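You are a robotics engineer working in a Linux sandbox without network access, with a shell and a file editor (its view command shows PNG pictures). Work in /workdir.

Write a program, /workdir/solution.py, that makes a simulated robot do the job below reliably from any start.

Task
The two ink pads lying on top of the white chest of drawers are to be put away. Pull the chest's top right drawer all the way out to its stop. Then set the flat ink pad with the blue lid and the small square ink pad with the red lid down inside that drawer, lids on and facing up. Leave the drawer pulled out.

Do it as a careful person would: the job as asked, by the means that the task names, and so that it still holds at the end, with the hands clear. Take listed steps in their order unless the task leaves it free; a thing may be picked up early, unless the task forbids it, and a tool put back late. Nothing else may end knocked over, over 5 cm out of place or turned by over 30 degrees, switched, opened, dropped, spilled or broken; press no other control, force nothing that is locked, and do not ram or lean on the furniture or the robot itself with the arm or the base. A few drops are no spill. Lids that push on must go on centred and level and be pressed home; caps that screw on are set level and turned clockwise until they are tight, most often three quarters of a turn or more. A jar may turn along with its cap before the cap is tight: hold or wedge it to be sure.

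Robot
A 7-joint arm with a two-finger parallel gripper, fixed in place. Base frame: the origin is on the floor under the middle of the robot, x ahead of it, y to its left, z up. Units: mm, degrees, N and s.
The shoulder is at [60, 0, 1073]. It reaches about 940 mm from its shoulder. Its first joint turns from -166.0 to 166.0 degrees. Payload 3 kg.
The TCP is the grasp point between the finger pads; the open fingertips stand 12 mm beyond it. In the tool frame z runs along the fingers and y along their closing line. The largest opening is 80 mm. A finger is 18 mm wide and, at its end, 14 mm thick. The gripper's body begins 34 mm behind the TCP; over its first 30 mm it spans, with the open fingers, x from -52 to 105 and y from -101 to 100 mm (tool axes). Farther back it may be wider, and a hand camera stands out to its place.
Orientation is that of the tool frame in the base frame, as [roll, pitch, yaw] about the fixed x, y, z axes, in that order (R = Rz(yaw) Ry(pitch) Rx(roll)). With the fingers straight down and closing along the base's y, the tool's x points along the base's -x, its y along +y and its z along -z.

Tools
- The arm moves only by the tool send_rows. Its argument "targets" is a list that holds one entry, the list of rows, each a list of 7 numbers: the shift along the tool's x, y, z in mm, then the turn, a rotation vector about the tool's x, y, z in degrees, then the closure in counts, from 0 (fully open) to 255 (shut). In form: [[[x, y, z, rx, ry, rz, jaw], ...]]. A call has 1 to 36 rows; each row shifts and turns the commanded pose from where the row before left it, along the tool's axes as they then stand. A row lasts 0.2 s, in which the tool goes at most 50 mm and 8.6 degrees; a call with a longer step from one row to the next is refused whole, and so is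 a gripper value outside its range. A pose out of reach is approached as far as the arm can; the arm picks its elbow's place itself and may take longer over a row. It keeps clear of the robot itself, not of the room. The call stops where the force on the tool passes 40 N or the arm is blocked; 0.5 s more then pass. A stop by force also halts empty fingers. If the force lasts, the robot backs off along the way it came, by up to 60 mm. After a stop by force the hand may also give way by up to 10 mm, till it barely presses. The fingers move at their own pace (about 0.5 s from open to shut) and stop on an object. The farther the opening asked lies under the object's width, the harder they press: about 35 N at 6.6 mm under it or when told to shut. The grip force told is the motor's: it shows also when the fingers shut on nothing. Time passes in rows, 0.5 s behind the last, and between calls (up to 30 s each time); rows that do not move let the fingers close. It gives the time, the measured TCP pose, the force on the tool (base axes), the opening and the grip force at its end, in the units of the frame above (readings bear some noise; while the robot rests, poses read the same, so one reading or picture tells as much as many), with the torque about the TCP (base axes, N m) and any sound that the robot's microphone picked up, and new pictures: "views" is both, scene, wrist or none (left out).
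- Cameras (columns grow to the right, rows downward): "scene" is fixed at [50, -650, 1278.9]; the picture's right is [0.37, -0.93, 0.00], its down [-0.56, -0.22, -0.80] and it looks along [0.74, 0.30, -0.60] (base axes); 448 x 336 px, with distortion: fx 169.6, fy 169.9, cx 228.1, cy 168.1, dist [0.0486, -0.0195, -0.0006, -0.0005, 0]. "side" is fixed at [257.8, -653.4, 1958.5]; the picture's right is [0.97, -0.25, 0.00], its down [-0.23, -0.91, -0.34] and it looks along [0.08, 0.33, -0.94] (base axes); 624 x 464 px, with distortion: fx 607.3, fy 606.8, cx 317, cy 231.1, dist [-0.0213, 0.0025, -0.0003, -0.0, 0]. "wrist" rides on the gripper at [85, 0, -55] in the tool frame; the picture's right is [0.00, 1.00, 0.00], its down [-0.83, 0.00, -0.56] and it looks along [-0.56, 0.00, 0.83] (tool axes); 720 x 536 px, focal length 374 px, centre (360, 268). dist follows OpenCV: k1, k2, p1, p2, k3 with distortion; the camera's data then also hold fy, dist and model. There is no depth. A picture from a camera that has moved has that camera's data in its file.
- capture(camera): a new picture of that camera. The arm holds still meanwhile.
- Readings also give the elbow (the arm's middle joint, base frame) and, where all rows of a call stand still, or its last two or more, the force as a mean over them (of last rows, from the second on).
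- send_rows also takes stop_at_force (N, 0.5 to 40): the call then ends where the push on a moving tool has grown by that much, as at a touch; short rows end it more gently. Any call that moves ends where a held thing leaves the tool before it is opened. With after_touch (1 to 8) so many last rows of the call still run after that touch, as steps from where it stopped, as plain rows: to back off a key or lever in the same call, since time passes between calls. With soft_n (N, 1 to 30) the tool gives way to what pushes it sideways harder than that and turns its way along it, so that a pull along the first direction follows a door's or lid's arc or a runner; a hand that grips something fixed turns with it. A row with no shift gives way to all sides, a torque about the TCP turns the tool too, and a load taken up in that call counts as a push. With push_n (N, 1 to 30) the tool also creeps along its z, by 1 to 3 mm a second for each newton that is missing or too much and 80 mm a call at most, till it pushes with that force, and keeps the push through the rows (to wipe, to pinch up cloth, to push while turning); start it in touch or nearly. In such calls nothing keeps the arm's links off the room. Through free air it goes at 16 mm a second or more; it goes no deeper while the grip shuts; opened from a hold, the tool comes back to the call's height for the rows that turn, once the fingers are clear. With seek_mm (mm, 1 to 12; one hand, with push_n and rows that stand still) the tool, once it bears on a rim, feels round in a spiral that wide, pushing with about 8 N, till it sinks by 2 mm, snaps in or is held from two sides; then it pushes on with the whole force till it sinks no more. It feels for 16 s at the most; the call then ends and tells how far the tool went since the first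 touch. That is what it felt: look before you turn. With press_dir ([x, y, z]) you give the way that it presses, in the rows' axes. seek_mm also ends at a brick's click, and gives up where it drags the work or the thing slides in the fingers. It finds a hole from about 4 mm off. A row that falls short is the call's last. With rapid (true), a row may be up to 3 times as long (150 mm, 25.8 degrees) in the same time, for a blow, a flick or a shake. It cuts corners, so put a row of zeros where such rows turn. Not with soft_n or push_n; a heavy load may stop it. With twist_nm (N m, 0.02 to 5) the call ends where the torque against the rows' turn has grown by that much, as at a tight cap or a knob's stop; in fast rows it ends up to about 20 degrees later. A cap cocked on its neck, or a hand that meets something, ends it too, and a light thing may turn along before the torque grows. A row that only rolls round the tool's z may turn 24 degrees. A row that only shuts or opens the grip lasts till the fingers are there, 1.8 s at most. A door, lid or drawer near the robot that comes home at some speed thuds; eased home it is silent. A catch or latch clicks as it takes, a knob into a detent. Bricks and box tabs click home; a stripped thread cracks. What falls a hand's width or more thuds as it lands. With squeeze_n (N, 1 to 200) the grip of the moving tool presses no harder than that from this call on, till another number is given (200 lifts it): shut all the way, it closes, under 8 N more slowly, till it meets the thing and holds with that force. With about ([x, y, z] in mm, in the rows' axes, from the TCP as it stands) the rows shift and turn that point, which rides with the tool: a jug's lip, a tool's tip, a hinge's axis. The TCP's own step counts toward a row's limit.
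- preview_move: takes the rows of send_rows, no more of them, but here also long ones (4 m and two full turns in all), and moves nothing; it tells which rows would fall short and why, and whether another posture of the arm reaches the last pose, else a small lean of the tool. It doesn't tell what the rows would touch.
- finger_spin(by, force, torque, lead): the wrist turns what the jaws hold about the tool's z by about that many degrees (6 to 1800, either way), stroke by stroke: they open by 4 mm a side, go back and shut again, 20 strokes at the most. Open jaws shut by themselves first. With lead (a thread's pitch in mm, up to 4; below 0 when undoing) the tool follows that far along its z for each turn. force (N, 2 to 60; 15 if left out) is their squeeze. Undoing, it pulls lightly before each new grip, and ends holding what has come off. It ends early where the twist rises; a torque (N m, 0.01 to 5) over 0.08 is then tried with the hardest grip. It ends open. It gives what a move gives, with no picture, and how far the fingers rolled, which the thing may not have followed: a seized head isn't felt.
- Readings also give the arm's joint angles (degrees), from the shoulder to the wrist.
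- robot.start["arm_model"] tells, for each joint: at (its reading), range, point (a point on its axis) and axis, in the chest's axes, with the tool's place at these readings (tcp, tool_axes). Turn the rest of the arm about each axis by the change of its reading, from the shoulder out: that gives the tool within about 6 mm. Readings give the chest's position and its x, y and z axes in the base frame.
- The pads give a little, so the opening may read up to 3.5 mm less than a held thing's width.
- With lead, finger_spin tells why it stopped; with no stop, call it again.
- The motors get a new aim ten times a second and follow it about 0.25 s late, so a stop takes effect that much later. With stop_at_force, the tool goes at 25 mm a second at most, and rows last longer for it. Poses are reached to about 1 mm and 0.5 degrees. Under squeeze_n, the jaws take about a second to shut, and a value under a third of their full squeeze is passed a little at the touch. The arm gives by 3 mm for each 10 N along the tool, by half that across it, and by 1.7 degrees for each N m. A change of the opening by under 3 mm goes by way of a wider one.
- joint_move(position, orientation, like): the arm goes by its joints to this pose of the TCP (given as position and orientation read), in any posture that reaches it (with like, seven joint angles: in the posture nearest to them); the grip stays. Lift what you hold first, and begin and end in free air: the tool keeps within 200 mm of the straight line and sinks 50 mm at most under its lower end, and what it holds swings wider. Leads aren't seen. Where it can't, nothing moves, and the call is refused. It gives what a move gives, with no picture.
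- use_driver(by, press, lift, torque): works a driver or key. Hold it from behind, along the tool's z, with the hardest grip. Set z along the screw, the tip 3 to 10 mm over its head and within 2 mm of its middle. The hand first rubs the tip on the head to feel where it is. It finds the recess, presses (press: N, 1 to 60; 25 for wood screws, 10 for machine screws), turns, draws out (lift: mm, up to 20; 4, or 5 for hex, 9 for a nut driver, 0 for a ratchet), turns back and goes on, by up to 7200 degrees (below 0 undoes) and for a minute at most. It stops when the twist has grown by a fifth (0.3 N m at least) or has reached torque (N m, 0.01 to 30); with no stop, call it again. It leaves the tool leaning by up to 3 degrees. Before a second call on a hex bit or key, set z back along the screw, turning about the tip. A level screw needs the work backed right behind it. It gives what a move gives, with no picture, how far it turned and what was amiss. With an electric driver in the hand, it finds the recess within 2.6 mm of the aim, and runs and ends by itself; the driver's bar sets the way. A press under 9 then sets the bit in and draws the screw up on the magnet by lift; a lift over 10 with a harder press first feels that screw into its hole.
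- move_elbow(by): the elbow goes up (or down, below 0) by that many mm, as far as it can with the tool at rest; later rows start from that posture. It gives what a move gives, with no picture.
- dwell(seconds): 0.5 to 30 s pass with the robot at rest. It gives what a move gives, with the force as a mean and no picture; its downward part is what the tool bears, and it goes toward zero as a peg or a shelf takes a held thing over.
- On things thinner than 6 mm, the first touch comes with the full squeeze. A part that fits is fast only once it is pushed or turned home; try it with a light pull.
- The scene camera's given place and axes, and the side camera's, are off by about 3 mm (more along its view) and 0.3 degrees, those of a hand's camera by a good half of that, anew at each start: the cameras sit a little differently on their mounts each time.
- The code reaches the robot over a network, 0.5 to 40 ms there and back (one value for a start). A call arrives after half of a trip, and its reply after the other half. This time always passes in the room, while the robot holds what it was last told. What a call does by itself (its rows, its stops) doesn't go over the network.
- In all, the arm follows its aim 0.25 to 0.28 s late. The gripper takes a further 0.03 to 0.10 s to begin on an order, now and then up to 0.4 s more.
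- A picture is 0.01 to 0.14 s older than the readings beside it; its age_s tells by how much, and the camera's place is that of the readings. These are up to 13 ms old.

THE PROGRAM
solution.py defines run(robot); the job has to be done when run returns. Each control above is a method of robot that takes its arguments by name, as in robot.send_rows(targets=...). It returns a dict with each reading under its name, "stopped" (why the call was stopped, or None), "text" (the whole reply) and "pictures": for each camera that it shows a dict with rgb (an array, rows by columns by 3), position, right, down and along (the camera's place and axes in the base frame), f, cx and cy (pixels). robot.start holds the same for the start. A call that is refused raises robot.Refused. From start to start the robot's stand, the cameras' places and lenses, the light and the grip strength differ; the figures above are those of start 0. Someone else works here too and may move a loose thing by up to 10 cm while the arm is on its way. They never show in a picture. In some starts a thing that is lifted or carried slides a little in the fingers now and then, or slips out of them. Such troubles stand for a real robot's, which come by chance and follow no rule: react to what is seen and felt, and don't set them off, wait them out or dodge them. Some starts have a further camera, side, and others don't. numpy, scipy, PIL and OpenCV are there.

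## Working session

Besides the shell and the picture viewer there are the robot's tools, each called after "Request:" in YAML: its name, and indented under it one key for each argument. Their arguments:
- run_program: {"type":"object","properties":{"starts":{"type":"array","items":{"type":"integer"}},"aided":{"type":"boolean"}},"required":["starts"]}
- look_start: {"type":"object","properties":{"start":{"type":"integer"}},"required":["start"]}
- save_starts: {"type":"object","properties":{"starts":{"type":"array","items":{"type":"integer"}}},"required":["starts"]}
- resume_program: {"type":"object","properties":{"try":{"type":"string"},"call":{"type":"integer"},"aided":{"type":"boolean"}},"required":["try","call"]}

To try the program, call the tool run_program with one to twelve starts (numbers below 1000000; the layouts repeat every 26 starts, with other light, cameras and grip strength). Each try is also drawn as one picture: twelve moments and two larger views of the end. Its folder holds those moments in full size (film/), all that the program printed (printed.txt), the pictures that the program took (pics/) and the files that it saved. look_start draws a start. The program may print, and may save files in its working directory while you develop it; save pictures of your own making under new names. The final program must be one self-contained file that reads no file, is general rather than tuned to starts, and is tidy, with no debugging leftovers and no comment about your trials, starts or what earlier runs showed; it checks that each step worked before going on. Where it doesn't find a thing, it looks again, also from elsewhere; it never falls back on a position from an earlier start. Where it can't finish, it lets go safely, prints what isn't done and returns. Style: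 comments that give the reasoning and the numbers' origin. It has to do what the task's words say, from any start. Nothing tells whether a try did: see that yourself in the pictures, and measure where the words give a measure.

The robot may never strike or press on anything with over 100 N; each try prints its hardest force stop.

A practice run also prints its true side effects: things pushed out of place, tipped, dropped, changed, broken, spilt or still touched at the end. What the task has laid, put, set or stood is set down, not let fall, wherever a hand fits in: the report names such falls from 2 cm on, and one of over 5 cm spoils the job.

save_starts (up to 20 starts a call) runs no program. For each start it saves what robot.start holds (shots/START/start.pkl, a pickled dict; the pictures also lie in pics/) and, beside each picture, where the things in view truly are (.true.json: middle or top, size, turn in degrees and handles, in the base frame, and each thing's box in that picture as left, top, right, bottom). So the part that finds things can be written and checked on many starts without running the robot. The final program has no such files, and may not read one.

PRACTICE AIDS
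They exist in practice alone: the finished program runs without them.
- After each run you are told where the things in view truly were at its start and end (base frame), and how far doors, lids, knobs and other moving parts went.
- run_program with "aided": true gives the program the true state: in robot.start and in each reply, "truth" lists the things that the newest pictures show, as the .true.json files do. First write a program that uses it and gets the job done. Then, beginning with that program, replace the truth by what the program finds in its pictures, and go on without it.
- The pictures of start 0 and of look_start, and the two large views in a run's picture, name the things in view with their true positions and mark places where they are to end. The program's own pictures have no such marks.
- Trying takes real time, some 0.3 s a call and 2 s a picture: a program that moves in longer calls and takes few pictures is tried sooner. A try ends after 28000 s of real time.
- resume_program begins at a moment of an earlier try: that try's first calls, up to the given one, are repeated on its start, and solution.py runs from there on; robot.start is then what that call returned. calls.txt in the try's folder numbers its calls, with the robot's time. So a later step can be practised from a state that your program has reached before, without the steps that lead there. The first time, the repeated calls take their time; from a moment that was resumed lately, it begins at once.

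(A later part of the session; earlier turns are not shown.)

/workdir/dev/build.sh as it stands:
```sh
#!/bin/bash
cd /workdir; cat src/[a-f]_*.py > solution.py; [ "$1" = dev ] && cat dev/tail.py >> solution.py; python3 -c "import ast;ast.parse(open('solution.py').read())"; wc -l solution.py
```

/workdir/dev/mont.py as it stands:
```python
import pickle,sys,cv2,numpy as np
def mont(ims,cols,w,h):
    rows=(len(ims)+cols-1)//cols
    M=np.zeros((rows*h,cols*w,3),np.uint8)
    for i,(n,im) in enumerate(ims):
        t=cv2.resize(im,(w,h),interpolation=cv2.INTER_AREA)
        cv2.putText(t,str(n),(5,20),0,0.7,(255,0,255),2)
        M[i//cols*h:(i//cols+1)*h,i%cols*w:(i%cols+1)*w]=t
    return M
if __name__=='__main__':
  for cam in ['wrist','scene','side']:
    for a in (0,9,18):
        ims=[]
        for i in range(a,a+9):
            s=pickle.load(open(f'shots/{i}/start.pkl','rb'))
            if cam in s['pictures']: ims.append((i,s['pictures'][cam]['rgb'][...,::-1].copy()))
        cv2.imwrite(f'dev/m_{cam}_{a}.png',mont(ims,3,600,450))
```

```bash
cd /workdir && cat src/f_job.py
```

```text
# ---------------------------------------------------------------------------------- the job

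# The hand's body stays this far off the drawer's walls: twice what sight and arm are off by.
WALL_GAP = 8.0
# Down to this height of the TCP the hand's body (34 behind it) is clear of the box's rim.
ABOVE_BOX_Z = RIM_Z - 20.0
# From this travel on, the leaning hand fits between the top's edge and the drawer's panel.
PANEL_IN_REACH = 125.0
# A touch is six times the force reading's noise.  Under 5 N a rubber fingertip holds on a lid
# better than the pad does on the furniture.
TOUCH, PRESS_TO_SLIDE = 3.0, 5.0
# A lid takes about 10 N to snap home: twice that is pressed, and thrice if it will not go.
PRESS_HOME = (20.0, 30.0)
# A pad that gives no trouble takes 3 to 5 rounds of looking and acting.
ROUNDS_PER_PAD = 16
DRAWER = "drawer"


def level_under(point):
    return TOP_Z if point[0] < 0 else FLOOR_Z


def lies_flat(lid):
    return lid.top[2] < level_under(lid.top) + PAD_HEIGHT + 1


class Job:
    def __init__(self, robot):
        self.arm = Arm(robot)
        self.travel = 0.0         # how far the drawer is out
        self.seen_at_stop = 0.0   # the travel that the camera showed with the drawer at its stop
        self.last_seen = {}       # pad -> the middle of its lid
        self.bumps = []           # maps of where the fingers met something unseen
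        self.unlatched = set()    # pads whose lid came loose and was pressed in vain

    # The chest and its drawer

    def find_chest(self):
        """Give the arm the chest's frame: roughly from all cameras, then finely from near by."""
        arm = self.arm
        views = [View(arm.reply, camera, arm.mount) for camera in arm.reply["pictures"]]
        middle = [-TOP_DEPTH / 2, (TOP_LEFT + TOP_RIGHT) / 2, TOP_Z]
        # Only the hand turns until the chest is found, as a wall may be near.  Its camera looks
        # against the tool's x.
        headings = [heading_of(arm.point - search_chest(views).to_base(middle))]
        headings += [heading_of(SHOULDER - arm.point) + turn for turn in (-60, 0, 60, 130, 190)]
        for heading in headings:
            arm.move(arm.point, pointing_down(heading))
            views.append(arm.look())
            frame = align_front(views[-1], search_chest(views))
            if frame:
                break
        else:
            raise Failure("the chest of drawers was not found")
        arm.frame = frame
        self.survey()
        # Each of these places has the top's front right corner in view from 25 to 35 cm.
        for point in ([60, 20, 1050], [100, 90, 1080], [60, -60, 1120]):
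            arm.move(point, pointing_down(0))
            view = arm.look()
            frame = align_front(view, arm.frame)
            frame = frame and align_side(view, frame)
            if frame:
                arm.frame = frame
                return
        raise Failure("the corner of the chest's top was not seen")

    def survey(self):
        """Look from where the whole top fits in the picture, and note where the pads lie."""
        arm = self.arm
        arm.lift(CLEAR_Z)
        arm.move([150, (TOP_LEFT + TOP_RIGHT) / 2, 1170], pointing_down(0))
        view = arm.look()
        if not self.travel:
            arm.frame = align_front(view, arm.frame) or arm.frame
        for pad in (BLUE, RED):
            self.spot_lid(view, pad, TOP_Z)

    def see_drawer(self):
        """A view of the drawer over its whole travel, and the travel that it shows (or None)."""
        self.arm.lift(CLEAR_Z)
        self.arm.move([210, 0, 1040], pointing_down(0, 13))
        self.arm.raise_elbow()
        view = self.arm.look()
        return view, drawer_travel(view, self.arm.frame)

    def open_drawer(self):
        """Look and pull by turns, until the drawer is seen to stay where its stop was felt."""
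        at_stop = False
        for _ in range(7):
            seen = self.see_drawer()[1]
            # Sight and touch agree to half a centimetre.
            if at_stop and seen and seen > self.travel - 10:
                self.seen_at_stop = seen
                return
            # The panel of a drawer that is nearly shut is hidden under the top.
            self.travel = seen or self.travel
            try:
                if self.travel < PANEL_IN_REACH:
                    self.pull_handle()
                else:
                    at_stop = self.pull_panel()
            except Failure as trouble:
                print(f"Pulling the drawer again: {trouble}.")
        raise Failure("the drawer did not come out to its stop")

    def pull_handle(self):
        """Draw the drawer out by its bar until the hand fits between the top and the panel."""
        arm = self.arm
        # The jaws close from above and below.  The hand comes 30 degrees from the side away
        # from the shoulder and 10 from above, which leaves the wrist room in front of the base.
        side = 1 if arm.shoulder[1] < 0 else -1
        level = turn_z(30 * side) @ [[0, 0, -1], [-side, 0, 0], [0, side, 0]]
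        axes = Rotation.from_euler("y", -10, degrees=True).as_matrix() @ level
        bar, along = HANDLE + [self.travel, 0, 0], axes[:, 2]
        arm.grip(MAX_OPENING)
        # The hand tips over while it is above the top's level and its half span in front of it.
        arm.move([bar[0] + 120, 0, 950], pointing_down(0))
        arm.move([bar[0] + 90, 30 * side, 900], axes)
        arm.move(bar - 50 * along, axes, within=2.0)
        try:
            if arm.feel(bar + 2 * along, 8, step=5.0):
                raise Failure("the fingers met something before the handle")
            # Centred and closing in two steps, neither finger strikes the bar.
            arm.move(bar + 2 * along, axes, within=1.0)
            arm.grip(BAR_THICKNESS + 8)
            arm.grip(0)
            if abs(arm.opening - BAR_THICKNESS) > 4:
                raise Failure("the fingers missed the handle")
            start = arm.point
            arm.feel(start + [PANEL_IN_REACH + 15 - self.travel, 0, 0], 30, step=5.0)
            self.travel += arm.point[0] - start[0]
        finally:
            arm.grip(MAX_OPENING)
            arm.move(arm.point - 35 * along, step=20.0)
            arm.move([arm.point[0] + 10, 20 * side, 950])

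    def pull_panel(self):
        """Hook the shut fingers behind the panel and pull; tells whether the stop was felt."""
        arm = self.arm
        # Leaning the fingers toward the robot keeps the wrist away from the shoulder.
        axes = pointing_down(0, 12)
        tip = (axes @ [FINGER_HALF_WIDTH, 0, FINGER_TIP])[0]
        depth = PANEL_Z - 12                 # the fingertips stay above the rim of the box
        u = self.travel + PANEL_INNER - tip - 10
        arm.grip(0)
        arm.move([u, 0, PANEL_Z + 55], axes, within=2.0)
        if arm.feel([u, 0, depth], 5, step=5.0):
            raise Failure("the fingers met something behind the panel")
        # The runners take 10 N at most.  A real stop holds in the same place a second time.
        # No drawer comes out as far as the chest is deep.
        at_stop = False
        for _ in range(4):
            held = arm.feel([TOP_DEPTH + PANEL_INNER - 40, 0, depth], 20, step=8.0)
            before, self.travel = self.travel, arm.point[0] + tip - PANEL_INNER
            arm.move(arm.point - [10, 0, 0])
            at_stop = held and self.travel < before + 3
            if at_stop or not held:
                break
        arm.grip(MAX_OPENING)
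        return at_stop

    # Where pads and hand may be

    def surface(self, level, margin):
        """Map of the top, or of the drawer's floor in front of it, `margin` in from the edges."""
        if level == TOP_Z:
            us, vs = (-TOP_DEPTH, 0.0), (TOP_LEFT, TOP_RIGHT)
        else:
            us, vs = (0.0, self.travel + FRONT_WALL), (-BOX_HALF_WIDTH, BOX_HALF_WIDTH)
        return ((us[0] + margin <= MAP_U) & (MAP_U <= us[1] - margin)
                & (vs[0] + margin <= MAP_V) & (MAP_V <= vs[1] - margin))

    def clutter(self, view, level):
        return see_clutter(view, self.arm.frame, level, self.surface(level, 4.0))

    def hand_fits(self, pad, level, heading, margin):
        """Map of where the pad's middle may be for the upright hand to hold it so."""
        axes = turn_z(heading)[:2, :2]
        tcp = MAP + pad.offset * axes[:, 0]
        corners = [axes @ (x, y) for x in (-HAND_BACK, HAND_CAMERA)
                   for y in (-HAND_HALF_SPAN, HAND_HALF_SPAN)]
        low, high = tcp + np.min(corners, axis=0), tcp + np.max(corners, axis=0)
        if level == TOP_Z:
            # A wall stands beyond the top's left edge.
            reached = np.linalg.norm(tcp - self.arm.shoulder[:2], axis=-1) < REACH - margin
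            return reached & (low[..., 1] > TOP_LEFT + margin)
        # The hand is down in the box then, and its camera has to clear the top's edge.
        side = BOX_HALF_WIDTH - WALL_GAP - margin
        front = self.travel + FRONT_WALL - WALL_GAP - margin
        return ((low[..., 0] > 30) & (high[..., 0] < front)
                & (low[..., 1] > -side) & (high[..., 1] < side))

    def within_box(self, point):
        """The place nearest to `point` where the hand fits in the drawer with heading 180."""
        side = BOX_HALF_WIDTH - WALL_GAP - HAND_HALF_SPAN - 4
        front = self.travel + FRONT_WALL - WALL_GAP - HAND_BACK
        return np.clip(point, [30 + HAND_CAMERA, -side, FLOOR_Z], [front, side, np.inf])

    def choose_spot(self, pad, side):
        """The place on the drawer's floor with most room for the pad and the opening fingers.

        The hand needs the drawer's length behind it for its camera (heading 180).  Among equal
        places the one farthest to `side` is taken, which leaves room for the other pad.
        """
        view = self.see_drawer()[0]
        taken = self.clutter(view, FLOOR_Z) | ~self.surface(FLOOR_Z, 0.0)
        cost = sum(crowding(taken, shape, pad, 180.0, 5.0) for shape in (under_pad, under_fingers))
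        cost = np.where(self.hand_fits(pad, FLOOR_Z, 180.0, 4.0), cost - side * MAP_V / 20, np.inf)
        # Through the blur, a neighbour that all but touches the pad makes about 150 mm^2.
        if cost.min() > 150:
            raise Failure(f"there is no free place for the {pad.name} in the drawer")
        return MAP.reshape(-1, 2)[cost.argmin()]

    def room_beside(self, pad, lid, view, side):
        """How far the pad can slide toward this side of the drawer, with 30 to spare."""
        yaw = heading_of(lid.axes[:, 0])
        taken = self.clutter(view, FLOOR_Z) & ~under_pad(MAP - lid.top[:2], pad, yaw, margin=10.0)
        in_the_way = crowding(taken | ~self.surface(FLOOR_Z, 0.0), under_pad, pad, yaw, 2.0)
        free = 0.0
        while (in_the_way[cell_of(lid.top + [0, side * (free + 30), 0])] < 60
               and free < BOX_HALF_WIDTH):
            free += CELL
        # A finger's breadth is not worth a slide.
        return free if free >= FINGER_THICKNESS else 0.0

    # Finding a pad

    def spot_lid(self, view, pad, level):
        """The pad's lid if this view shows it on the top or in the drawer, as `level` says."""
        for lid in find_lids(view, self.arm.frame, pad, level):
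            if self.surface(level, 0.0)[cell_of(lid.top)]:
                self.last_seen[pad] = lid.top
                return lid
        return None

    def look_down(self, point):
        """A view from above of this point of the top or the drawer."""
        arm = self.arm
        arm.lift(CLEAR_Z)
        if level_under(point) == FLOOR_Z:
            arm.move(self.within_box([point[0] - 20, 0, CLEAR_Z]), pointing_down(180))
        else:
            # A lean of 34 degrees points the camera straight down and puts it 40 beyond the TCP.
            outward = (point - arm.shoulder)[:2]
            distance = np.linalg.norm(outward)
            tcp = arm.shoulder[:2] + outward * min(distance - 40, REACH + 40) / distance
            arm.move([*tcp, TOP_Z + 140], pointing_down(heading_of(outward), 34))
        return arm.look()

    def places_to_look(self, pad):
        """Where it was last seen, where wide views show it now, and then all along the top."""
        if pad in self.last_seen:
            yield self.last_seen.pop(pad)
        if self.spot_lid(self.see_drawer()[0], pad, FLOOR_Z) is None:
            self.survey()
        if pad in self.last_seen:
            yield self.last_seen.pop(pad)
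        for v in (-100, -350, 100):          # each view from above spans about 400
            yield np.array([-100, v, TOP_Z])

    def locate(self, pad):
        """The pad's lid and the view that shows it."""
        self.arm.lift(CLEAR_Z)
        self.arm.grip(MAX_OPENING)
        for point in self.places_to_look(pad):
            view = self.look_down(point)
            lid = self.spot_lid(view, pad, level_under(point))
            if lid:
                return lid, view
        raise Lost(f"the {pad.name} was not found lying lid up")

    def hover(self, pad, lid, offset, axes):
        """Hold the TCP over lid.top + offset and look again, for the pad may have been moved."""
        point = lid.top + offset + 45 * UP   # from here the fingers do not hide the lid yet
        if level_under(point) == FLOOR_Z:
            self.arm.move([*point[:2], CLEAR_Z], axes)
        self.arm.move([*point[:2], max(point[2], ABOVE_BOX_Z)], axes, within=3.0)
        now = self.spot_lid(self.arm.look(), pad, level_under(lid.top))
        if now is None or np.linalg.norm((now.top - lid.top)[:2]) > 10:
            raise Failure(f"the {pad.name} is no longer where it was")
        return now

    # Handling a pad

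    def touch_lid(self, pad, goal):
        """Come down until a fingertip rests on the lid, which should be with the TCP at `goal`."""
        arm = self.arm
        arm.move([*goal[:2], max(goal[2] + 12, ABOVE_BOX_Z)], step=20.0, within=1.5)
        # A lid without its pad would be 8 lower.
        if not arm.feel(goal - 7 * UP, TOUCH) or arm.point[2] > goal[2] + 7:
            raise Failure(f"the lid of the {pad.name} was not felt where it was seen")

    def seat_lid(self, pad):
        """Press on the lid under the fingertip.  One that has popped must be heard to snap."""
        arm = self.arm
        arm.lid_loose |= pad in self.unlatched
        for force in PRESS_HOME:
            arm.press(force)
            if not arm.lid_loose:
                self.unlatched.discard(pad)
                return
        # The next grip may centre the lid on its pad, so the job goes on.
        print(f"The lid of the {pad.name} was not heard to snap home.")
        self.unlatched.add(pad)
        arm.lid_loose = False

    def slide(self, pad, lid, way):
        """On the top, press a loose lid home and draw the pad along `way` under the fingertips."""
        arm = self.arm
        outward = (lid.top - arm.shoulder)[:2]
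        lean = np.clip((np.linalg.norm(outward) - REACH + 20) / REACH_PER_DEGREE, 0, 40)
        axes = pointing_down(heading_of(outward), lean)
        # Leaning fingers touch with the edge of their tips.
        offset = -axes @ [-FINGER_HALF_WIDTH * min(lean / 5, 1), 0, FINGER_TIP]
        lid = self.hover(pad, lid, offset, axes)
        arm.grip(0)
        self.touch_lid(pad, lid.top + offset)
        if arm.lid_loose:
            self.seat_lid(pad)
        for point in way:
            arm.press(PRESS_TO_SLIDE, point + offset[:2] - arm.point[:2])
        self.last_seen[pad] = arm.point - offset

    def pick(self, pad, lid, heading):
        """Close the fingers on the pad, square to its lid and with about this heading."""
        arm = self.arm
        lid = self.hover(pad, lid, pad.offset * turn_z(heading)[:, 0], pointing_down(heading))
        axes = lid.axes @ pointing_down(90 * round((heading - heading_of(lid.axes[:, 0])) / 90))
        goal, along = lid.top + axes @ [pad.offset, 0, GRIP_DEPTH], axes[:, 2]
        arm.grip(pad.opening)
        # The hand goes by touch from where its tips are 7 over the lid.
        arm.move(goal - max(26, ABOVE_BOX_Z - goal[2]) * along, axes, step=20.0, within=1.0)
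        # Under the lid only 8 mm of the body show, so the tips go right down to the surface,
        # and then just clear of it, for they would jam on it in closing.  Beside a tilted pad
        # the lower finger meets the surface earlier.
        if not arm.feel(goal + 5 * along, TOUCH):
            arm.move(goal, within=1.5)
        elif (goal - arm.point) @ along < (3 if lies_flat(lid) else 6):
            arm.move(arm.point - 1.5 * along)
        else:
            self.bumps.append(under_fingers(MAP - lid.top[:2], pad, heading))
            raise Failure(f"a finger met something beside the {pad.name}")
        arm.grip(0)
        # The fingers' rubber gives, so the opening reads a little under the pad's width.
        if abs(arm.opening - pad.width + 1) > 3.5:
            raise Failure(f"the fingers did not close on the {pad.name}")
        if arm.lid_loose:
            raise Failure(f"the lid of the {pad.name} came loose in the grip")

    def slippage(self, pad):
        """How far the pad is seen to have slid in the fingers, along the tool's x and z."""
        arm = self.arm
        view = arm.look()
        gripped = Lid(arm.point - arm.axes @ [pad.offset, 0, GRIP_DEPTH], arm.axes * [1, -1, -1])
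        fits = [fit_lid(view, arm.frame, pad, blob, gripped, [0, 2])
                for blob in lid_blobs(view, pad)]
        lid = min((lid for lid in fits if lid.misfit < 2), key=MISFIT, default=gripped)
        return (arm.axes.T @ (lid.top - gripped.top))[[0, 2]]

    def carry(self, pad, spot):
        """Lift the pad, take it low over the top and then over the drawer, and set it down."""
        arm = self.arm
        height = arm.point[2] + 2 * PAD_HEIGHT   # it passes 20 over the other pad
        tcp = spot - [pad.offset, 0]
        arm.lift(height)
        # The fingertips have to reach past the lid, or they hold nothing but that.
        if self.slippage(pad)[1] > GRIP_DEPTH + FINGER_TIP - LID_HEIGHT or arm.lid_loose:
            raise Failure(f"the {pad.name} is not firm in the fingers")
        if level_under(arm.point) == TOP_Z:
            # The pad stays wholly over the top, near its front edge, until it is wholly
            # between the drawer's sides; so it is never over the bare floor.
            lane, gate = -(BLUE.width / 2 + 12), BOX_HALF_WIDTH - BLUE.length / 2 - 12
            upright = pointing_down(heading_of(arm.axes[:, 0]))
            for v in (arm.point[1], np.clip(arm.point[1], -gate, gate)):
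                arm.move([lane, v, height], upright, step=30.0)
        else:
            arm.lift(CLEAR_Z)                # the hand has no room to turn in the box
        arm.move([*tcp, arm.point[2]], pointing_down(180), step=30.0)
        arm.move([*tcp, ABOVE_BOX_Z], pointing_down(180), step=30.0, within=1.5)
        tcp[0] += self.slippage(pad)[0]
        if not arm.feel(self.within_box([*tcp, FLOOR_Z + 8]), TOUCH):
            raise Failure(f"the {pad.name} did not come to stand")
        if arm.holding:
            arm.grip(pad.opening)

    def let_go(self):
        """Set down whatever the hand holds, right below it or where it fits in the drawer."""
        arm = self.arm
        if not arm.holding:
            return
        if level_under(arm.point) == FLOOR_Z and arm.point[2] > RIM_Z:
            arm.move(self.within_box(arm.point), pointing_down(180), step=20.0)
        arm.feel([*arm.point[:2], level_under(arm.point) + 8], TOUCH)
        arm.grip(min(arm.opening + 16, MAX_OPENING))

    def press_home(self, pad, lid, shift):
        """In the drawer, press the lid home and slide the pad by up to `shift` along v."""
        arm = self.arm
        # One finger of the open hand gets farther to the side than the hand's middle can.
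        finger = (MAX_OPENING + FINGER_THICKNESS) / 2
        goal = self.within_box(lid.top + [0, -np.sign(shift) * finger, FINGER_TIP])
        aside = abs(goal[1] - lid.top[1])
        if aside > finger + pad.width / 3 or abs(goal[0] - lid.top[0]) > pad.width / 3:
            return                           # no finger gets near the lid's middle
        arm.move([*goal[:2], CLEAR_Z], pointing_down(180))
        arm.grip(np.clip(2 * aside - FINGER_THICKNESS, 0, MAX_OPENING))
        self.touch_lid(pad, goal)
        self.seat_lid(pad)
        if shift:
            arm.press(PRESS_TO_SLIDE, (self.within_box(goal + [0, shift, 0]) - goal)[:2])

    def fetch(self, pad, lid, view, side):
        """Bring a pad into the drawer, or first slide it to where the hand can take it."""
        arm = self.arm
        level = level_under(lid.top)
        # What a pad is propped on is lower than the fingertips go, unless they find otherwise.
        clutter = self.clutter(view, level) & bool(lies_flat(lid) or self.bumps)
        clutter = np.any([clutter, *self.bumps], axis=0)
        # With its middle 24 from the edge, even the blue pad has five sixths on the top.
        heading, way = plan_grasp(pad, lid, clutter, self.surface(TOP_Z, 24.0),
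                                  partial(self.hand_fits, pad, level), arm.shoulder)
        if level == TOP_Z and (way or arm.lid_loose):
            self.slide(pad, lid, way)
            return
        spot = self.choose_spot(pad, side)
        self.pick(pad, lid, heading)
        try:
            self.carry(pad, spot)
        finally:
            self.last_seen[pad] = arm.point

    def put_away(self, pad, make_room):
        """Look, do the one thing that is needed next, and look again; tells whether it is in.

        The hand can only set a pad down near the drawer's middle, so to make room for the
        other one it then slides the pad aside.
        """
        side = -1 if pad is BLUE else 1
        self.bumps, presses = [], 0
        for _ in range(ROUNDS_PER_PAD):
            try:
                lid, view = self.locate(pad)
                if level_under(lid.top) == TOP_Z or not lies_flat(lid):
                    self.fetch(pad, lid, view, side)
                    continue
                shift = side * self.room_beside(pad, lid, view, side) if make_room else 0.0
                if presses >= (3 if shift else 1):
                    return True
                self.press_home(pad, lid, shift)
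                presses += 1
            except Lost as trouble:
                print(f"Going on without it: {trouble}.")
                break
            except Failure as trouble:
                print(f"Trying again: {trouble}.")
                self.let_go()
        return False

    # The whole job

    def check(self):
        """What a last look shows to be undone.  Two looks at the drawer agree to 1 mm."""
        view, seen = self.see_drawer()
        undone = [pad for pad in (BLUE, RED)
                  if pad in self.unlatched or not self.spot_lid(view, pad, FLOOR_Z)]
        return undone if seen and seen > self.seen_at_stop - 3 else [DRAWER] + undone

    def withdraw(self):
        """Leave nothing in the fingers, and the hand clear of everything."""
        for step in (self.let_go, partial(self.arm.lift, CLEAR_Z)):
            try:
                step()
            except (Failure, self.arm.robot.Refused) as trouble:
                print(f"While withdrawing: {trouble}.")


def run(robot):
    job = Job(robot)
    undone = [DRAWER, BLUE, RED]
    try:
        job.find_chest()
        for _ in range(2):
            if DRAWER in undone:
                job.open_drawer()
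                undone.remove(DRAWER)
            for pad in list(undone):
                if job.put_away(pad, make_room=len(undone) > 1):
                    undone.remove(pad)
            undone += [thing for thing in job.check() if thing not in undone]
            if not undone:
                print("Both ink pads lie in the drawer, and the drawer is out at its stop.")
                return
    except (Failure, robot.Refused) as trouble:
        print(f"Giving up: {trouble}.")
        job.withdraw()
    for thing in undone:
        task = "pulling the drawer out" if thing == DRAWER else f"putting the {thing.name} away"
        print(f"Not done: {task}.")
```

```bash
cd /workdir && cat src/b_view.py src/c_see.py
```

```text
# ---------------------------------------------------------------------------------- pictures

class View:
    """One picture with its camera.  In a hand-camera picture the fingers are masked out."""

    def __init__(self, reply, camera, mount=None):
        data = reply["pictures"][camera]
        self.rgb = np.ascontiguousarray(data["rgb"])
        self.position = np.array(data["position"], float)
        self.axes = np.array([data["right"], data["down"], data["along"]], float)
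        self.focal = np.array([data["f"], data.get("fy", data["f"])])
        # OpenCV puts a pixel's middle at whole numbers, the camera data at halves.
        self.centre = np.array([data["cx"], data["cy"]]) - 0.5
        self.distortion = data.get("dist")
        self.clear = np.ones(self.rgb.shape[:2], np.uint8)
        if camera == "wrist":
            if mount is not None:
                self.position = reply["position"] + tool_axes(reply) @ mount
            self._mask_fingers(reply)

    def _mask_fingers(self, reply):
        axes = tool_axes(reply)
        # Sections (z, half width, from y, to y) round a finger, which thickens toward the hand.
        sections = [(13, 10, -0.5, 15), (-10, 11, -0.5, 17), (-38, 13, 2, 32)]
        for side in (-1, 1):
            points = [(x, side * (reply["opening"] / 2 + y), z)
                      for z, half, *span in sections for x in (-half, half) for y in span]
            pixels = self.project(reply["position"] + np.array(points) @ axes.T)
            cv2.fillConvexPoly(self.clear, cv2.convexHull(pixels.astype(np.int32)), 0)

    def project(self, points):
        """Pixels of base-frame points; those far outside the lens's field go far outside."""
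        local = (points - self.position) @ self.axes.T
        depth = np.maximum(local[..., 2], 1e-3)
        x, y = (np.clip(local[..., i] / depth, -2, 2) for i in (0, 1))
        if self.distortion is not None:
            k1, k2, p1, p2, k3 = self.distortion
            r2 = np.minimum(x * x + y * y, 3.0)
            gain = 1 + r2 * (k1 + r2 * (k2 + r2 * k3))
            x, y = (x * gain + 2 * p1 * x * y + p2 * (r2 + 2 * x * x),
                    y * gain + 2 * p2 * x * y + p1 * (r2 + 2 * y * y))
        pixels = np.stack([x, y], -1) * self.focal + self.centre
        return np.where(local[..., 2:] > 1e-3, pixels, -1e3)

    def plan(self, image, frame, us, vs, z):
        """`image` redrawn on the level z (rows us, columns vs), and where that is in sight."""
        u, v = np.meshgrid(us, vs, indexing="ij")
        pixels = self.project(frame.to_base(np.stack([u, v, np.full(u.shape, z)], -1)))
        pixels = pixels.astype(np.float32)
        seen = cv2.remap(self.clear.astype(np.float32), pixels, None, cv2.INTER_LINEAR) > 0.99
        return cv2.remap(image.astype(np.float32), pixels, None, cv2.INTER_LINEAR), seen

    def whiteness(self):
        """The darkest colour channel, with the picture's white things at about 1."""
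        darkest = self.rgb.min(axis=2).astype(np.float32)
        return darkest / max(np.percentile(darkest[self.clear > 0], 95), 1.0)

    def hsv(self):
        """Hue (degrees), saturation and value (0 to 1), with the grain smoothed."""
        smooth = cv2.GaussianBlur(self.rgb.astype(np.float32) / 255, (0, 0), 0.7)
        return cv2.split(cv2.cvtColor(smooth, cv2.COLOR_RGB2HSV))


def measure_mount(reply):
    """Where the hand camera really sits in the tool frame, from the open fingertips, or None.

    The given place is off by some millimetres, mostly along the view.  The black tips are a
    known distance apart, so their distance in the picture gives the depth.
    """
    view = View(reply, "wrist")
    # Outline of the right tip in pixels from its middle, which is 4.5 mm outside the opening.
    outline = np.array([(-28, -51), (12, -51), (41, 2), (36, 3), (14, 44), (-19, 44), (-28, 18),
                        (-26, 10), (-35, 1), (-38, -15), (-35, -31), (-30, -36), (-32, -44)])
    half_gap, middle_z = reply["opening"] / 2 + 4.5, 1.0
    shade = np.log(np.clip(view.rgb.max(axis=2), 30, 130).astype(np.float32))
    found = []
    for side in (-1, 1):
        inside = np.zeros((121, 121), np.uint8)
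        cv2.fillPoly(inside, [(outline * (side, 1) + 60).astype(np.int32)], 1)
        inner, outer = (op(inside, np.ones((11, 11))) != inside for op in (cv2.erode, cv2.dilate))
        template = (outer / outer.sum() - inner / inner.sum()).astype(np.float32)
        expected = reply["position"] + tool_axes(reply) @ (0, side * half_gap, middle_z)
        left, top = np.round(view.project(expected)).astype(int) - 85
        match = cv2.matchTemplate(shade[top:top + 171, left:left + 171], template, cv2.TM_CCORR)
        _, contrast, _, (x, y) = cv2.minMaxLoc(cv2.GaussianBlur(match, (0, 0), 1.5))
        if contrast < 0.3:
            return None
        found.append((left + x + 60, top + y + 60))
    left, right = (np.array(found) - view.centre) / view.focal
    if abs(left[1] - right[1]) > 0.015:
        return None
    to_middle = np.append((left + right) / 2, 1.0) * 2 * half_gap / (right[0] - left[0])
    return (0, 0, middle_z) - to_middle @ view.axes @ tool_axes(reply)


def fall_across(white, seen, axis, gap):
    """How much whiteness falls over +-gap cells along an axis; 0 where that is not in sight."""
    both = np.roll(seen, gap, axis) & np.roll(seen, -gap, axis)
    return np.where(both, np.roll(white, gap, axis) - np.roll(white, -gap, axis), 0.0)


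def search_chest(views):
    """The chest's frame to about 2 cm: where the outline of a white top fits all views best."""
    cell = 5.0
    room = np.arange(-1700, 1700, cell)
    plans = []
    for view in views:
        white, seen = view.plan(cv2.GaussianBlur(view.whiteness(), (0, 0), 1.0),
                                Frame(), room, room, TOP_Z)
        plans.append(np.dstack([white, seen]).astype(np.float32))
    # The front faces the robot from within about an arm's length.
    us, vs = np.arange(-1400, -350, cell), np.arange(-900, 900, cell)
    grid = np.stack(np.meshgrid(us, vs, [0.0], indexing="ij"), -1)[:, :, 0]
    width, side = int((TOP_RIGHT - TOP_LEFT) / cell), int(0.7 * TOP_DEPTH / cell)
    summing = dict(normalize=False, borderType=cv2.BORDER_CONSTANT)
    best, best_score = None, -np.inf
    for heading in range(0, 360, 3):
        frame = Frame(heading=heading)
        cells = ((frame.to_base(grid)[..., 1::-1] - room[0]) / cell).astype(np.float32)
        front, across = np.zeros((2, len(us), len(vs)))
        for plan in plans:
            white, seen = cv2.split(cv2.remap(plan, cells, None, cv2.INTER_LINEAR))
            seen = seen > 0.99
            seen[[0, 1, -2, -1]] = seen[:, [0, 1, -2, -1]] = False
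            # Edges count only beside something white, and all clear ones count alike.
            bright = cv2.dilate(np.clip((white - 0.65) * 4, 0, 1), np.ones((5, 5)))
            front += np.clip(fall_across(white, seen, 0, 2), -0.2, 0.2) * bright
            across += np.clip(fall_across(white, seen, 1, 2), -0.2, 0.2) * bright
        # Each cell stands for the top's front right corner.
        sides = cv2.boxFilter(across, -1, (1, side), anchor=(0, side - 1), **summing)
        score = cv2.boxFilter(front, -1, (width, 1), anchor=(width - 1, 0), **summing) + sides
        score[:, width:] -= sides[:, :-width]
        row, column = np.unravel_index(score.argmax(), score.shape)
        if score[row, column] > best_score:
            best, best_score = frame.moved(us[row], vs[column] - TOP_RIGHT), score[row, column]
    return best


def trace_edge(view, frame, along):
    """The top's edge that runs near u = 0 of `frame`, as the line u = offset + slope * v.

    Returns (offset, slope), or None where less than a third of the stretch shows that line.
    """
    across = np.arange(-40, 40, 0.5)         # twice what the rough search is off by
    white, seen = view.plan(view.whiteness(), frame, across, along, TOP_Z)
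    seen[:6] = seen[-6:] = False
    white = cv2.GaussianBlur(white, (1, 0), sigmaX=0, sigmaY=2)
    # The lit top is over 0.65 white, and the shaded faces under its edge are 0.1 to 0.4 darker.
    fall = fall_across(white, seen, 0, 5) * (np.roll(white, 8, 0) > 0.65)
    found = fall.max(axis=0) > 0.08
    u, v = across[fall.argmax(axis=0)][found], along[found]
    if len(v) < len(along) / 3:
        return None
    # The median of the slopes between far-apart points is not swayed by things on the edge.
    half = len(v) // 2
    slope = np.median((u[-half:] - u[:half]) / (v[-half:] - v[:half]))
    on_line = np.abs(u - slope * v - np.median(u - slope * v)) < 2.0
    if on_line.sum() < len(along) / 3:
        return None
    slope, offset = np.polyfit(v[on_line], u[on_line], 1)
    return offset, slope


def align_front(view, frame):
    """`frame` moved onto the top's front edge as this view shows it, or None."""
    for _ in range(2):
        line = trace_edge(view, frame, np.arange(TOP_LEFT + 10, TOP_RIGHT - 10, 4.0))
        if line is None:
            return None
        frame = frame.moved(line[0], 0.0, -np.degrees(np.arctan(line[1])))
    return frame


def align_side(view, frame):
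    """`frame` moved along the front until the top's right edge fits this view, or None."""
    along = np.arange(10, 200, 2.0)
    line = trace_edge(view, frame.moved(0.0, TOP_RIGHT, 90.0), along)
    if line is None or abs(line[1]) > 0.05:  # not square to the front, so some other edge
        return None
    return frame.moved(0.0, line[0] + line[1] * along.mean())


def drawer_travel(view, frame):
    """How far the drawer is out, from the white upper edge of its front panel; None if unseen."""
    us, vs = np.arange(-10, 450, 0.5), np.arange(15 - PANEL_HALF_WIDTH, PANEL_HALF_WIDTH - 15, 3.0)
    white, seen = view.plan(view.whiteness(), frame, us, vs, PANEL_Z)
    seen[:6] = seen[-6:] = False
    thickness = int(2 * (PANEL_OUTER - PANEL_INNER))
    whole = seen & np.roll(seen, thickness + 5, 0) & np.roll(seen, -5, 0)
    fall = fall_across(white, seen, 0, 5)
    rise = -np.roll(fall, thickness, 0)
    # The strip is brighter than what lies on either side of it over three quarters of its
    # length at least, which tells it from the shiny but shorter handles.
    strip = np.clip(fall, -0.3, 0.3) + np.clip(rise, -0.3, 0.3) + 0.3 * fall
    strip[(rise < 0.02) | (fall < 0.05) | (np.roll(white, thickness // 2, 0) < 0.6)] = 0.0
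    score = np.array([np.percentile(row[ok], 25) if ok.sum() > len(vs) / 3 else 0.0
                      for row, ok in zip(strip, whole)])
    if score.max() < 0.2:
        return None
    return float(us[score > 0.97 * score.max()].mean() - PANEL_OUTER)


# A lid's pose: the middle of its upper face, its axes (columns: length, width, normal), and by
# how many mm its silhouette misses the picture on average.
Lid = namedtuple("Lid", "top axes misfit", defaults=[np.inf])
MISFIT = attrgetter("misfit")


def tilt_of(lid):
    return float(np.degrees(np.arccos(min(lid.axes[2, 2], 1.0))))


def lid_outline(pad):
    """Points round a lid with rounded corners and a bevel, from the middle of its upper face."""
    angles = np.radians(np.arange(0, 360, 15) + 7.5)
    ring = np.stack([np.cos(angles), np.sin(angles)], -1)
    corners = np.sign(ring) * (np.array([pad.length, pad.width]) / 2 - CORNER_RADIUS)
    levels = [(0.0, 2.5), (-0.7, 0.7), (-2.5, 0.0), (-LID_HEIGHT, 0.0)]
    return np.vstack([np.c_[corners + (CORNER_RADIUS - inset) * ring, np.full(len(ring), z)]
                      for z, inset in levels])


def lid_blobs(view, pad):
    """The outlines (pixels) of the patches that have this pad's lid colour, largest first."""
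    hue, saturation, value = view.hsv()
    chroma = saturation * value
    like = (np.abs((hue - pad.hue + 180) % 360 - 180) < pad.hue_spread) & (view.clear > 0)
    strong = (like & (saturation > 0.45) & (chroma > 0.1)).astype(np.uint8)
    # The lid's shaded sides have about half the chroma of its upper face and belong to it.
    nearby = cv2.dilate(cv2.blur(chroma * strong, (3, 3)), np.ones((31, 31)))
    mask = like & (saturation > 0.25) & (nearby > 0.1) & (chroma > 0.3 * nearby)
    mask = cv2.morphologyEx(mask.astype(np.uint8), cv2.MORPH_OPEN, np.ones((3, 3)))
    contours = cv2.findContours(mask, cv2.RETR_EXTERNAL, cv2.CHAIN_APPROX_NONE)[0]
    contours = sorted(contours, key=cv2.contourArea, reverse=True)[:5]
    return [contour[:, 0] for contour in contours if cv2.contourArea(contour) > 150]


def fit_lid(view, frame, pad, blob, guess, free):
    """The lid `guess`, moved until its silhouette fits `blob`.

    `free` lists what may change: 0 to 2 shift along the lid's axes, 3 to 5 turn about them.
    Silhouettes are compared by how far they reach in 48 directions, leaving out those in
    which a finger or the picture's border cuts the blob off.
    """
    angles = np.radians(np.arange(0, 360, 7.5))
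    directions = np.stack([np.cos(angles), np.sin(angles)])
    reach = blob @ directions
    uncut = cv2.erode(view.clear, np.ones((7, 7)), borderType=cv2.BORDER_CONSTANT, borderValue=0)
    ends = blob[reach.argmax(axis=0)]
    usable = uncut[ends[:, 1], ends[:, 0]] > 0
    if usable.sum() < 24:
        return guess
    reach = reach.max(axis=0)[usable] + 0.3      # outline pixels lie just inside the border
    outline = lid_outline(pad)
    mm_per_pixel = (frame.to_base(guess.top) - view.position) @ view.axes[2] / view.focal[0]

    def posed(values):
        change = np.zeros(6)
        change[free] = values
        turn = Rotation.from_rotvec(change[3:], degrees=True).as_matrix()
        return Lid(guess.top + guess.axes @ change[:3], guess.axes @ turn)

    def misfit(values):
        lid = posed(values)
        pixels = view.project(frame.to_base(lid.top + outline @ lid.axes.T))
        return ((pixels @ directions[:, usable]).max(axis=0) - reach) * mm_per_pixel

    result = least_squares(misfit, np.zeros(len(free)), loss="soft_l1", f_scale=0.7, max_nfev=40)
    return posed(result.x)._replace(misfit=np.mean(np.abs(result.fun)))


def find_lids(view, frame, pad, level):
    """Lids like this pad's that face up on the surface at `level` or on a low thing, best first."""
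    z = level + PAD_HEIGHT
    fits = []
    for blob in lid_blobs(view, pad):
        rays = np.c_[(blob - view.centre) / view.focal, np.ones(len(blob))] @ view.axes
        if rays[:, 2].max() > -0.2:
            continue
        points = frame.from_base(view.position + rays * ((z - view.position[2]) / rays[:, 2:]))
        (u, v), (a, b), angle = cv2.minAreaRect(points[:, :2].astype(np.float32))
        # A lid may be half hidden, or show its sides as well, which add much to the small one.
        if not 0.45 < a * b / (pad.length * pad.width) < 3.0:
            continue
        fit = partial(fit_lid, view, frame, pad, blob)
        flats = [fit(Lid(np.array([u, v, z]), turn_z(angle + turn)), [0, 1, 5]) for turn in (0, 90)]
        flat = min(flats, key=MISFIT)
        free = min((fit(lid, list(range(6))) for lid in flats), key=MISFIT)
        # The pad counts as propped up only where that fits better by a pixel, and its lowest
        # corner is not under the surface.  Size tells the height to 4 % of the distance.
        distance = np.linalg.norm(frame.to_base(flat.top) - view.position)
        rise = free.top[2] - z
        lowest = rise - np.abs(free.axes[2, :2]) @ (pad.length, pad.width) / 2
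        propped = (free.misfit < flat.misfit - distance / view.focal[0] and 3 < rise < 35
                   and lowest > -0.04 * distance and tilt_of(free) < 40)
        fits.append(free if propped else flat)
    # The right lid fits to within 1 mm, other things of its colour to several.
    return sorted((lid for lid in fits if lid.misfit < 1.3), key=MISFIT)
```

```bash
cd /workdir && cat dev/tail.py dev/lg.sh dev/mkexp2.sh dev/exp9.py; ls runs | tail -30; diff <(cat src/[a-f]_*.py) dev/final_034.py && echo same
```

```text
# ---- development logging
import functools, sys
np.set_printoptions(precision=1, suppress=True, linewidth=220)
_LOG = []; _N = [0]
def _fmt(x):
    if isinstance(x, Lid): return f"Lid({x.top},{heading_of(x.axes[:,0]):.1f},tilt {np.degrees(np.arccos(np.clip(x.axes[2,2],-1,1))):.1f})"
    if isinstance(x, Pad): return x.name[:3]
    if isinstance(x, (View, Job, Arm)) or callable(x): return ""
    if isinstance(x, np.ndarray): return str(x) if x.size < 5 else ""
    if isinstance(x, (tuple, list)): return "(" + " ".join(map(_fmt, x)) + ")"
    if isinstance(x, float): return f"{x:.1f}"
    if isinstance(x, Frame): return f"F({x.origin[:2]},{x.heading:.2f})"
    return str(x)
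def _wrap(owner, name):
    f = getattr(owner, name)
    @functools.wraps(f)
    def g(*a, **k):
        try:
            r = f(*a, **k)
        except Exception as e:
            _LOG.append(f"* @{_N[0]} {name}{_fmt(a)} !! {e}"); raise
        _LOG.append(f"* @{_N[0]} {name}{_fmt(a)} -> {_fmt(r)}" + (f" travel {a[0].travel:.1f}" if 'pull' in name else "") + (f" {_fmt(a[0].arm.frame)}" if name in ('find_chest','survey') else "") + (f" rel {a[0].arm.axes.T@(r.top-a[0].arm.point)}" if name=='held_lid' else ""))
        return r
    setattr(owner, name, g)
for _n in list(vars(Job)):
    if not _n.startswith('_') and _n not in ('surface', 'hand_fits', 'look_down', 'clutter', 'within_box', 'places_to_look', 'spot_lid'): _wrap(Job, _n)
_pg = plan_grasp
def plan_grasp(*a):
    r = _pg(*a); _LOG.append(f"* plan -> {_fmt(r)}"); return r
class _Spy:
    def __init__(s, robot): s.r = robot; s.start = robot.start; s.Refused = robot.Refused; s.n = 0; s.job = None
    def __getattr__(s, name):
        f = getattr(s.r, name)
        def g(**k):
            l = f(**k); s.n += 1; _N[0] = s.n
            fr = _JOB[0].arm.frame
            o = {x: k[x] for x in k if x not in ('targets', 'press_dir', 'camera', 'position', 'orientation', 'like')}
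            t = ""
            for th in (l.get('truth') or []):
                if th['name'].startswith(('blue ink', 'red ink', 'bundle')): t += f" [{th['name'].replace(' ink pad','').replace(' ink cube','').replace('bundle of envelopes','env')} {fr.from_base(th['centre'])} y{(th.get('yaw',0)-fr.heading+180)%360-180:.0f} t{th.get('tilt')}]"
            if 'position' in l:
                _LOG.append(f"{s.n} {name[:4]} {len(k['targets'][0]) if 'targets' in k else ''} {o or ''} t{l['time']} p{fr.from_base(l['position'])} F{l['force']} op {l['opening']} q{np.round(l['joint angles']).astype(int)} e{np.round(fr.from_base(l['elbow'])).astype(int)} {(l['stopped'] or '')[:90]} {l.get('heard','')}{t}")
            return l
        return g
_JOB = []
_init = Job.__init__
def _init2(s, robot): _JOB[:] = [s]; _init(s, robot)
Job.__init__ = _init2
_run = run
def run(robot):
    try: _run(_Spy(robot))
    finally: open('log.txt', 'w').write("\n".join(_LOG) + "\n")
#!/bin/bash
# lg.sh RUN FROM TO : calls FROM..TO of the log, shortened
awk -v a=$2 -v b=$3 '{n=($1=="*")?substr($2,2)+0:$1+0; if($2=="plan")n=m; m=n; if(n>=a&&n<=b)print}' /workdir/runs/$1/log.txt | sed -E "s/ send / /; s/stopped in row ([0-9]+): the force on the tool changed.{0,45}/TOUCH \1 /; s/\{'stop_at_force': ([0-9]+)\}/feel\1/; s/\{'views': 'wrist'\}/look/; s/ +/ /g" | sed -E "${4:-s/ \[(blue|red).*//}" | cut -c1-230
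#!/bin/bash
# mkexp2.sh EXPFILE RUN EXTRA : experiment with logging
cd /workdir; dev/mkexp.sh $1 $2 "$3"
python3 - $2 <<'PY'
import sys
exec(open('/workdir/dev/lib.py').read())
st=int(sys.argv[1].split('start')[1])
open('/workdir/solution.py','a').write(f"MOUNT=np.array({smount(st).tolist()})\nATTEMPTS=60\n"+open('/workdir/dev/tail.py').read())
PY

# experiment: pop the lid on purpose, then press with rising force and listen
def measure_mount(reply): return None
def state(arm, tag, pad):
    arm._rest(views="wrist") if tag.endswith('!') else None
    t = {x['name']: x for x in arm.reply.get('truth') or []}
    key = 'red ink cube' if pad is RED else 'blue ink pad'
    s = ' '.join(f"{arm.frame.from_base(t[k]['centre'])} y{t[k]['yaw']} t{t[k]['tilt']}" for k in (key, key + ' lid') if k in t)
    print(tag, 'z%.1f' % arm.point[2], 'F', arm.reply['force'], 'op', arm.opening, arm.reply.get('heard') or '', 'LOOSE' if arm.lid_loose else '', s)
def seat(job, pad):
    arm = job.arm
    arm.move(arm.point + [0, 0, 50], pointing_down(180))
    lid = job.spot_lid(arm.look(), pad, TOP_Z) or job.locate(pad)[0]
    state(arm, ' seen', pad)
    if arm.lid_loose:
        arm.grip(0)
        job.touch_lid(pad, lid.top + [0, 0, FINGER_TIP]); state(arm, ' touch', pad)
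        for f in FORCES:
            arm._rest(4, push_n=f); state(arm, f' press {f}', pad)
            if not arm.lid_loose: break
        arm.move(arm.point + [0, 0, 40]); state(arm, ' off', pad)
        arm.grip(MAX_OPENING); state(arm, ' open!', pad)
    return lid
def run(robot):
    job = Job(robot); arm = job.arm; arm.frame = FR; job.travel = 346.0; arm.mount = MOUNT
    pad = RED
    job.last_seen = {RED: np.array([-56., -104, 880])}
    lid, view = job.locate(pad)
    job.pick(pad, lid, 180)
    arm.lift(913)
    arm.move([214, 12, 913], pointing_down(180)); arm.move([214, 12, 830])
    arm.grip(42); state(arm, 'dropped!', pad)
    job.last_seen[pad] = arm.point
    lid, view = job.locate(pad)
    if AGAIN:
        job.pick(pad, lid, 180); job.carry(pad, np.array([214., 22]))
        arm.lift(CLEAR_Z); state(arm, 'end!', pad)
021_start111
022_start100
023_start100
024_start100
026_start100
027_start100
028_start5
029_start5
030_start5
031_start30
032_start30
033_start30
034_start1021
034_start1122
034_start1229
034_start1325
034_start212
034_start313
034_start414
034_start515
034_start616
034_start717
034_start818
034_start919
035_start100
036_start100
037_start100
038_start100
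039_start313
039_start919
same
```

```bash
cd /workdir && dev/build.sh && ls runs/039_start919 runs/039_start313 && grep -E '^\*' runs/039_start919/log.txt | cut -c1-200 | head -70
```

```text
1141 solution.py
runs/039_start313:
calls.txt
film
film.png
log.txt
pics
printed.txt
solution.py

runs/039_start919:
calls.txt
film
film.png
log.txt
pics
printed.txt
solution.py
* @4 survey() -> None F([599.9 478.3],224.81)
* @6 find_chest() -> None F([598.6 481.7],224.84)
* @8 see_drawer() -> ( None)
* @20 pull_handle() -> None travel 138.0
* @22 see_drawer() -> ( 142.2)
* @31 pull_panel() -> True travel 345.1
* @35 see_drawer() -> ( 344.5)
* @35 open_drawer() -> None
* @38 locate( blu) -> (Lid([ -57.5 -373.4  880. ],90.1,tilt 0.0) )
* plan -> (90.1 ([ -42. -362.] [ -44. -224.] [ -36. -216.] [ -28. -216.]))
* @40 hover( blu Lid([ -57.5 -373.4  880. ],90.1,tilt 0.0) [-3.  -1.3 14.6] ) -> Lid([ -57.7 -373.5  880. ],90.3,tilt 0.0)
* @43 touch_lid( blu [ -60.7 -374.8  894.6]) -> None
* @47 slide( blu Lid([ -57.5 -373.4  880. ],90.1,tilt 0.0) ([ -42. -362.] [ -44. -224.] [ -36. -216.] [ -28. -216.])) -> None
* @47 fetch( blu Lid([ -57.5 -373.4  880. ],90.1,tilt 0.0)  -1) -> None
* @52 locate( blu) -> (Lid([ -28.  -216.1  880. ],90.0,tilt 0.0) )
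* plan -> (90.0 ())
* @54 see_drawer() -> ( 344.5)
* @54 choose_spot( blu -1) -> [236. -24.]
* @56 hover( blu Lid([ -28.  -216.1  880. ],90.0,tilt 0.0) [-0.  8.  0.] ) -> Lid([ -27.8 -216.5  880. ],90.2,tilt 0.0)
* @61 pick( blu Lid([ -28.  -216.1  880. ],90.0,tilt 0.0) 90.0) -> None
* @63 slippage( blu) -> [1.8 1.3]
* @69 slippage( blu) -> [1.4 1.2]
* @71 carry( blu [236. -24.]) -> None
* @71 fetch( blu Lid([ -28.  -216.1  880. ],90.0,tilt 0.0)  -1) -> None
* @76 locate( blu) -> (Lid([237.3 -19.5 719. ],-180.0,tilt 0.0) )
* @76 room_beside( blu Lid([237.3 -19.5 719. ],-180.0,tilt 0.0)  -1) -> 56.0
* @80 touch_lid( blu [237.3  25.  731. ]) -> None
* @81 seat_lid( blu) -> None
* @82 press_home( blu Lid([237.3 -19.5 719. ],-180.0,tilt 0.0) -56.0) -> None
* @87 locate( blu) -> (Lid([235.3 -69.8 719. ],-179.8,tilt 0.0) )
* @87 room_beside( blu Lid([235.3 -69.8 719. ],-179.8,tilt 0.0)  -1) -> 0.0
* @87 put_away( blu) -> True
* @90 locate( red) -> (Lid([ -55.9 -102.9  880. ],0.4,tilt 0.0) )
* plan -> (180.4 ())
* @92 see_drawer() -> ( 343.8)
* @92 choose_spot( red 1) -> [214.  24.]
* @94 hover( red Lid([ -55.9 -102.9  880. ],0.4,tilt 0.0) [-0. -0.  0.] ) -> Lid([ -55.8 -102.9  880. ],90.2,tilt 0.0)
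* @99 pick( red Lid([ -55.9 -102.9  880. ],0.4,tilt 0.0) 180.4) !! the lid of the red ink pad came loose in the grip
* @99 fetch( red Lid([ -55.9 -102.9  880. ],0.4,tilt 0.0)  1) !! the lid of the red ink pad came loose in the grip
* @101 let_go() -> None
* @106 locate( red) -> (Lid([ -55.7 -109.8  880. ],90.3,tilt 0.0) )
* plan -> (180.3 ())
* @109 hover( red Lid([ -55.7 -109.8  880. ],90.3,tilt 0.0) [-2.9 -0.3 12.1] ) -> Lid([ -54.6 -109.5  880. ],89.8,tilt 0.0)
* @113 touch_lid( red [ -57.5 -109.8  892.1]) -> None
* @114 seat_lid( red) -> None
* @114 slide( red Lid([ -55.7 -109.8  880. ],90.3,tilt 0.0) ()) -> None
* @114 fetch( red Lid([ -55.7 -109.8  880. ],90.3,tilt 0.0)  1) -> None
* @119 locate( red) -> (Lid([ -56.9 -109.6  880. ],90.4,tilt 0.0) )
* plan -> (180.4 ())
* @121 see_drawer() -> ( 344.5)
* @121 choose_spot( red 1) -> [214.  24.]
* @123 hover( red Lid([ -56.9 -109.6  880. ],90.4,tilt 0.0) [-0. -0.  0.] ) -> Lid([ -56.5 -109.7  880. ],90.3,tilt 0.0)
* @129 pick( red Lid([ -56.9 -109.6  880. ],90.4,tilt 0.0) 180.4) -> None
* @131 slippage( red) -> [0. 0.]
* @137 slippage( red) -> [0. 0.]
* @139 carry( red [214.  24.]) -> None
* @139 fetch( red Lid([ -56.9 -109.6  880. ],90.4,tilt 0.0)  1) -> None
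* @143 locate( red) -> (Lid([216.3  24.6 719. ],90.1,tilt 0.0) )
* @148 touch_lid( red [216.3  24.6 731. ]) -> None
* @149 seat_lid( red) -> None
* @149 press_home( red Lid([216.3  24.6 719. ],90.1,tilt 0.0) 0.0) -> None
* @154 locate( red) -> (Lid([215.3  24.7 719. ],90.0,tilt 0.0) )
* @154 put_away( red) -> True
* @158 see_drawer() -> ( 344.2)
* @158 check() -> ()
```

```bash
cd /workdir && cat dev/lib.py dev/mkexp.sh dev/show.py; ls runs/034_start919 runs/034_start919/film; cat runs/034_start919/printed.txt
```

```text
import sys,json,glob,pickle,time
sys.path.insert(0,'/workdir/dev')
for f in sorted(glob.glob('/workdir/src/[a-f]_*.py')): exec(compile(open(f).read(),f,'exec'))
from geo import load
def wreply(path,opening=80):
    c=load(path);A=np.array([c['right'],c['down'],c['along']]).T
    L=np.array([[0,1,0],[-0.8271,0,-0.5621],[-0.5621,0,0.8271]]).T
    R=Rotation.from_matrix(A@L.T);p=c['position']-R.apply([85,0,-53.8])
    return {'pictures':{'wrist':c},'position':p,'orientation':R.as_euler('xyz',degrees=True),'opening':opening}
def smount(st): return measure_mount(pickle.load(open(f'/workdir/shots/{st}/start.pkl','rb')))
def wview(path,opening=80,mount=None):
    if mount is None: mount=smount(int(path.split('_start')[1].split('/')[0]))
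    return View(wreply(path,opening),'wrist',mount)
def tframe(start):
    from truth import truth
    d=truth(start if start<40 else start%26)['top right craft chest drawer'];return Frame(d['handles'][0],heading_of(d['axis'])).moved(-HANDLE[0],0)
np.set_printoptions(precision=1,suppress=True,linewidth=200)
#!/bin/bash
# mkexp.sh EXPFILE RUN EXTRA
cd /workdir; cat src/[a-f]_*.py $1 > solution.py
python3 - "$2" "$3" <<'PY'
import re,sys
l=[x for x in open(f'/workdir/runs/{sys.argv[1]}/log.txt') if 'find_chest' in x][0]
m=re.search(r'F\(\[\s*(\S+)\s+(\S+)\s*\],(\S+)\)',l)
open('/workdir/solution.py','a').write(f"FR=Frame(({m[1]},{m[2]}),{m[3]})\n{sys.argv[2]}\n")
PY
import sys,cv2,os
sys.path.insert(0,'/workdir/dev')
from mont import mont
# show.py out cols width files...
out,cols,w=sys.argv[1],int(sys.argv[2]),int(sys.argv[3])
ims=[(os.path.basename(os.path.dirname(os.path.dirname(f)))[:3]+':'+os.path.basename(f)[:-4],cv2.imread(f)) for f in sys.argv[4:]]
cv2.imwrite(out,mont(ims,cols,w,int(w*536/720)))
runs/034_start919:
calls.txt
film
film.png
pics
printed.txt
solution.py

runs/034_start919/film:
00_0s.png
01_18s.png
02_38s.png
03_54s.png
04_78s.png
05_99s.png
06_121s.png
07_146s.png
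08_172s.png
09_192s.png
10_228s.png
11_254s.png
Trying again: a move was stopped: stopped in row 10: the held thing left the tool; the commanded pose is now the measured one.
Going on without it: the red ink pad was not found lying lid up.
Going on without it: the red ink pad was not found lying lid up.
Not done: putting the red ink pad away.
```

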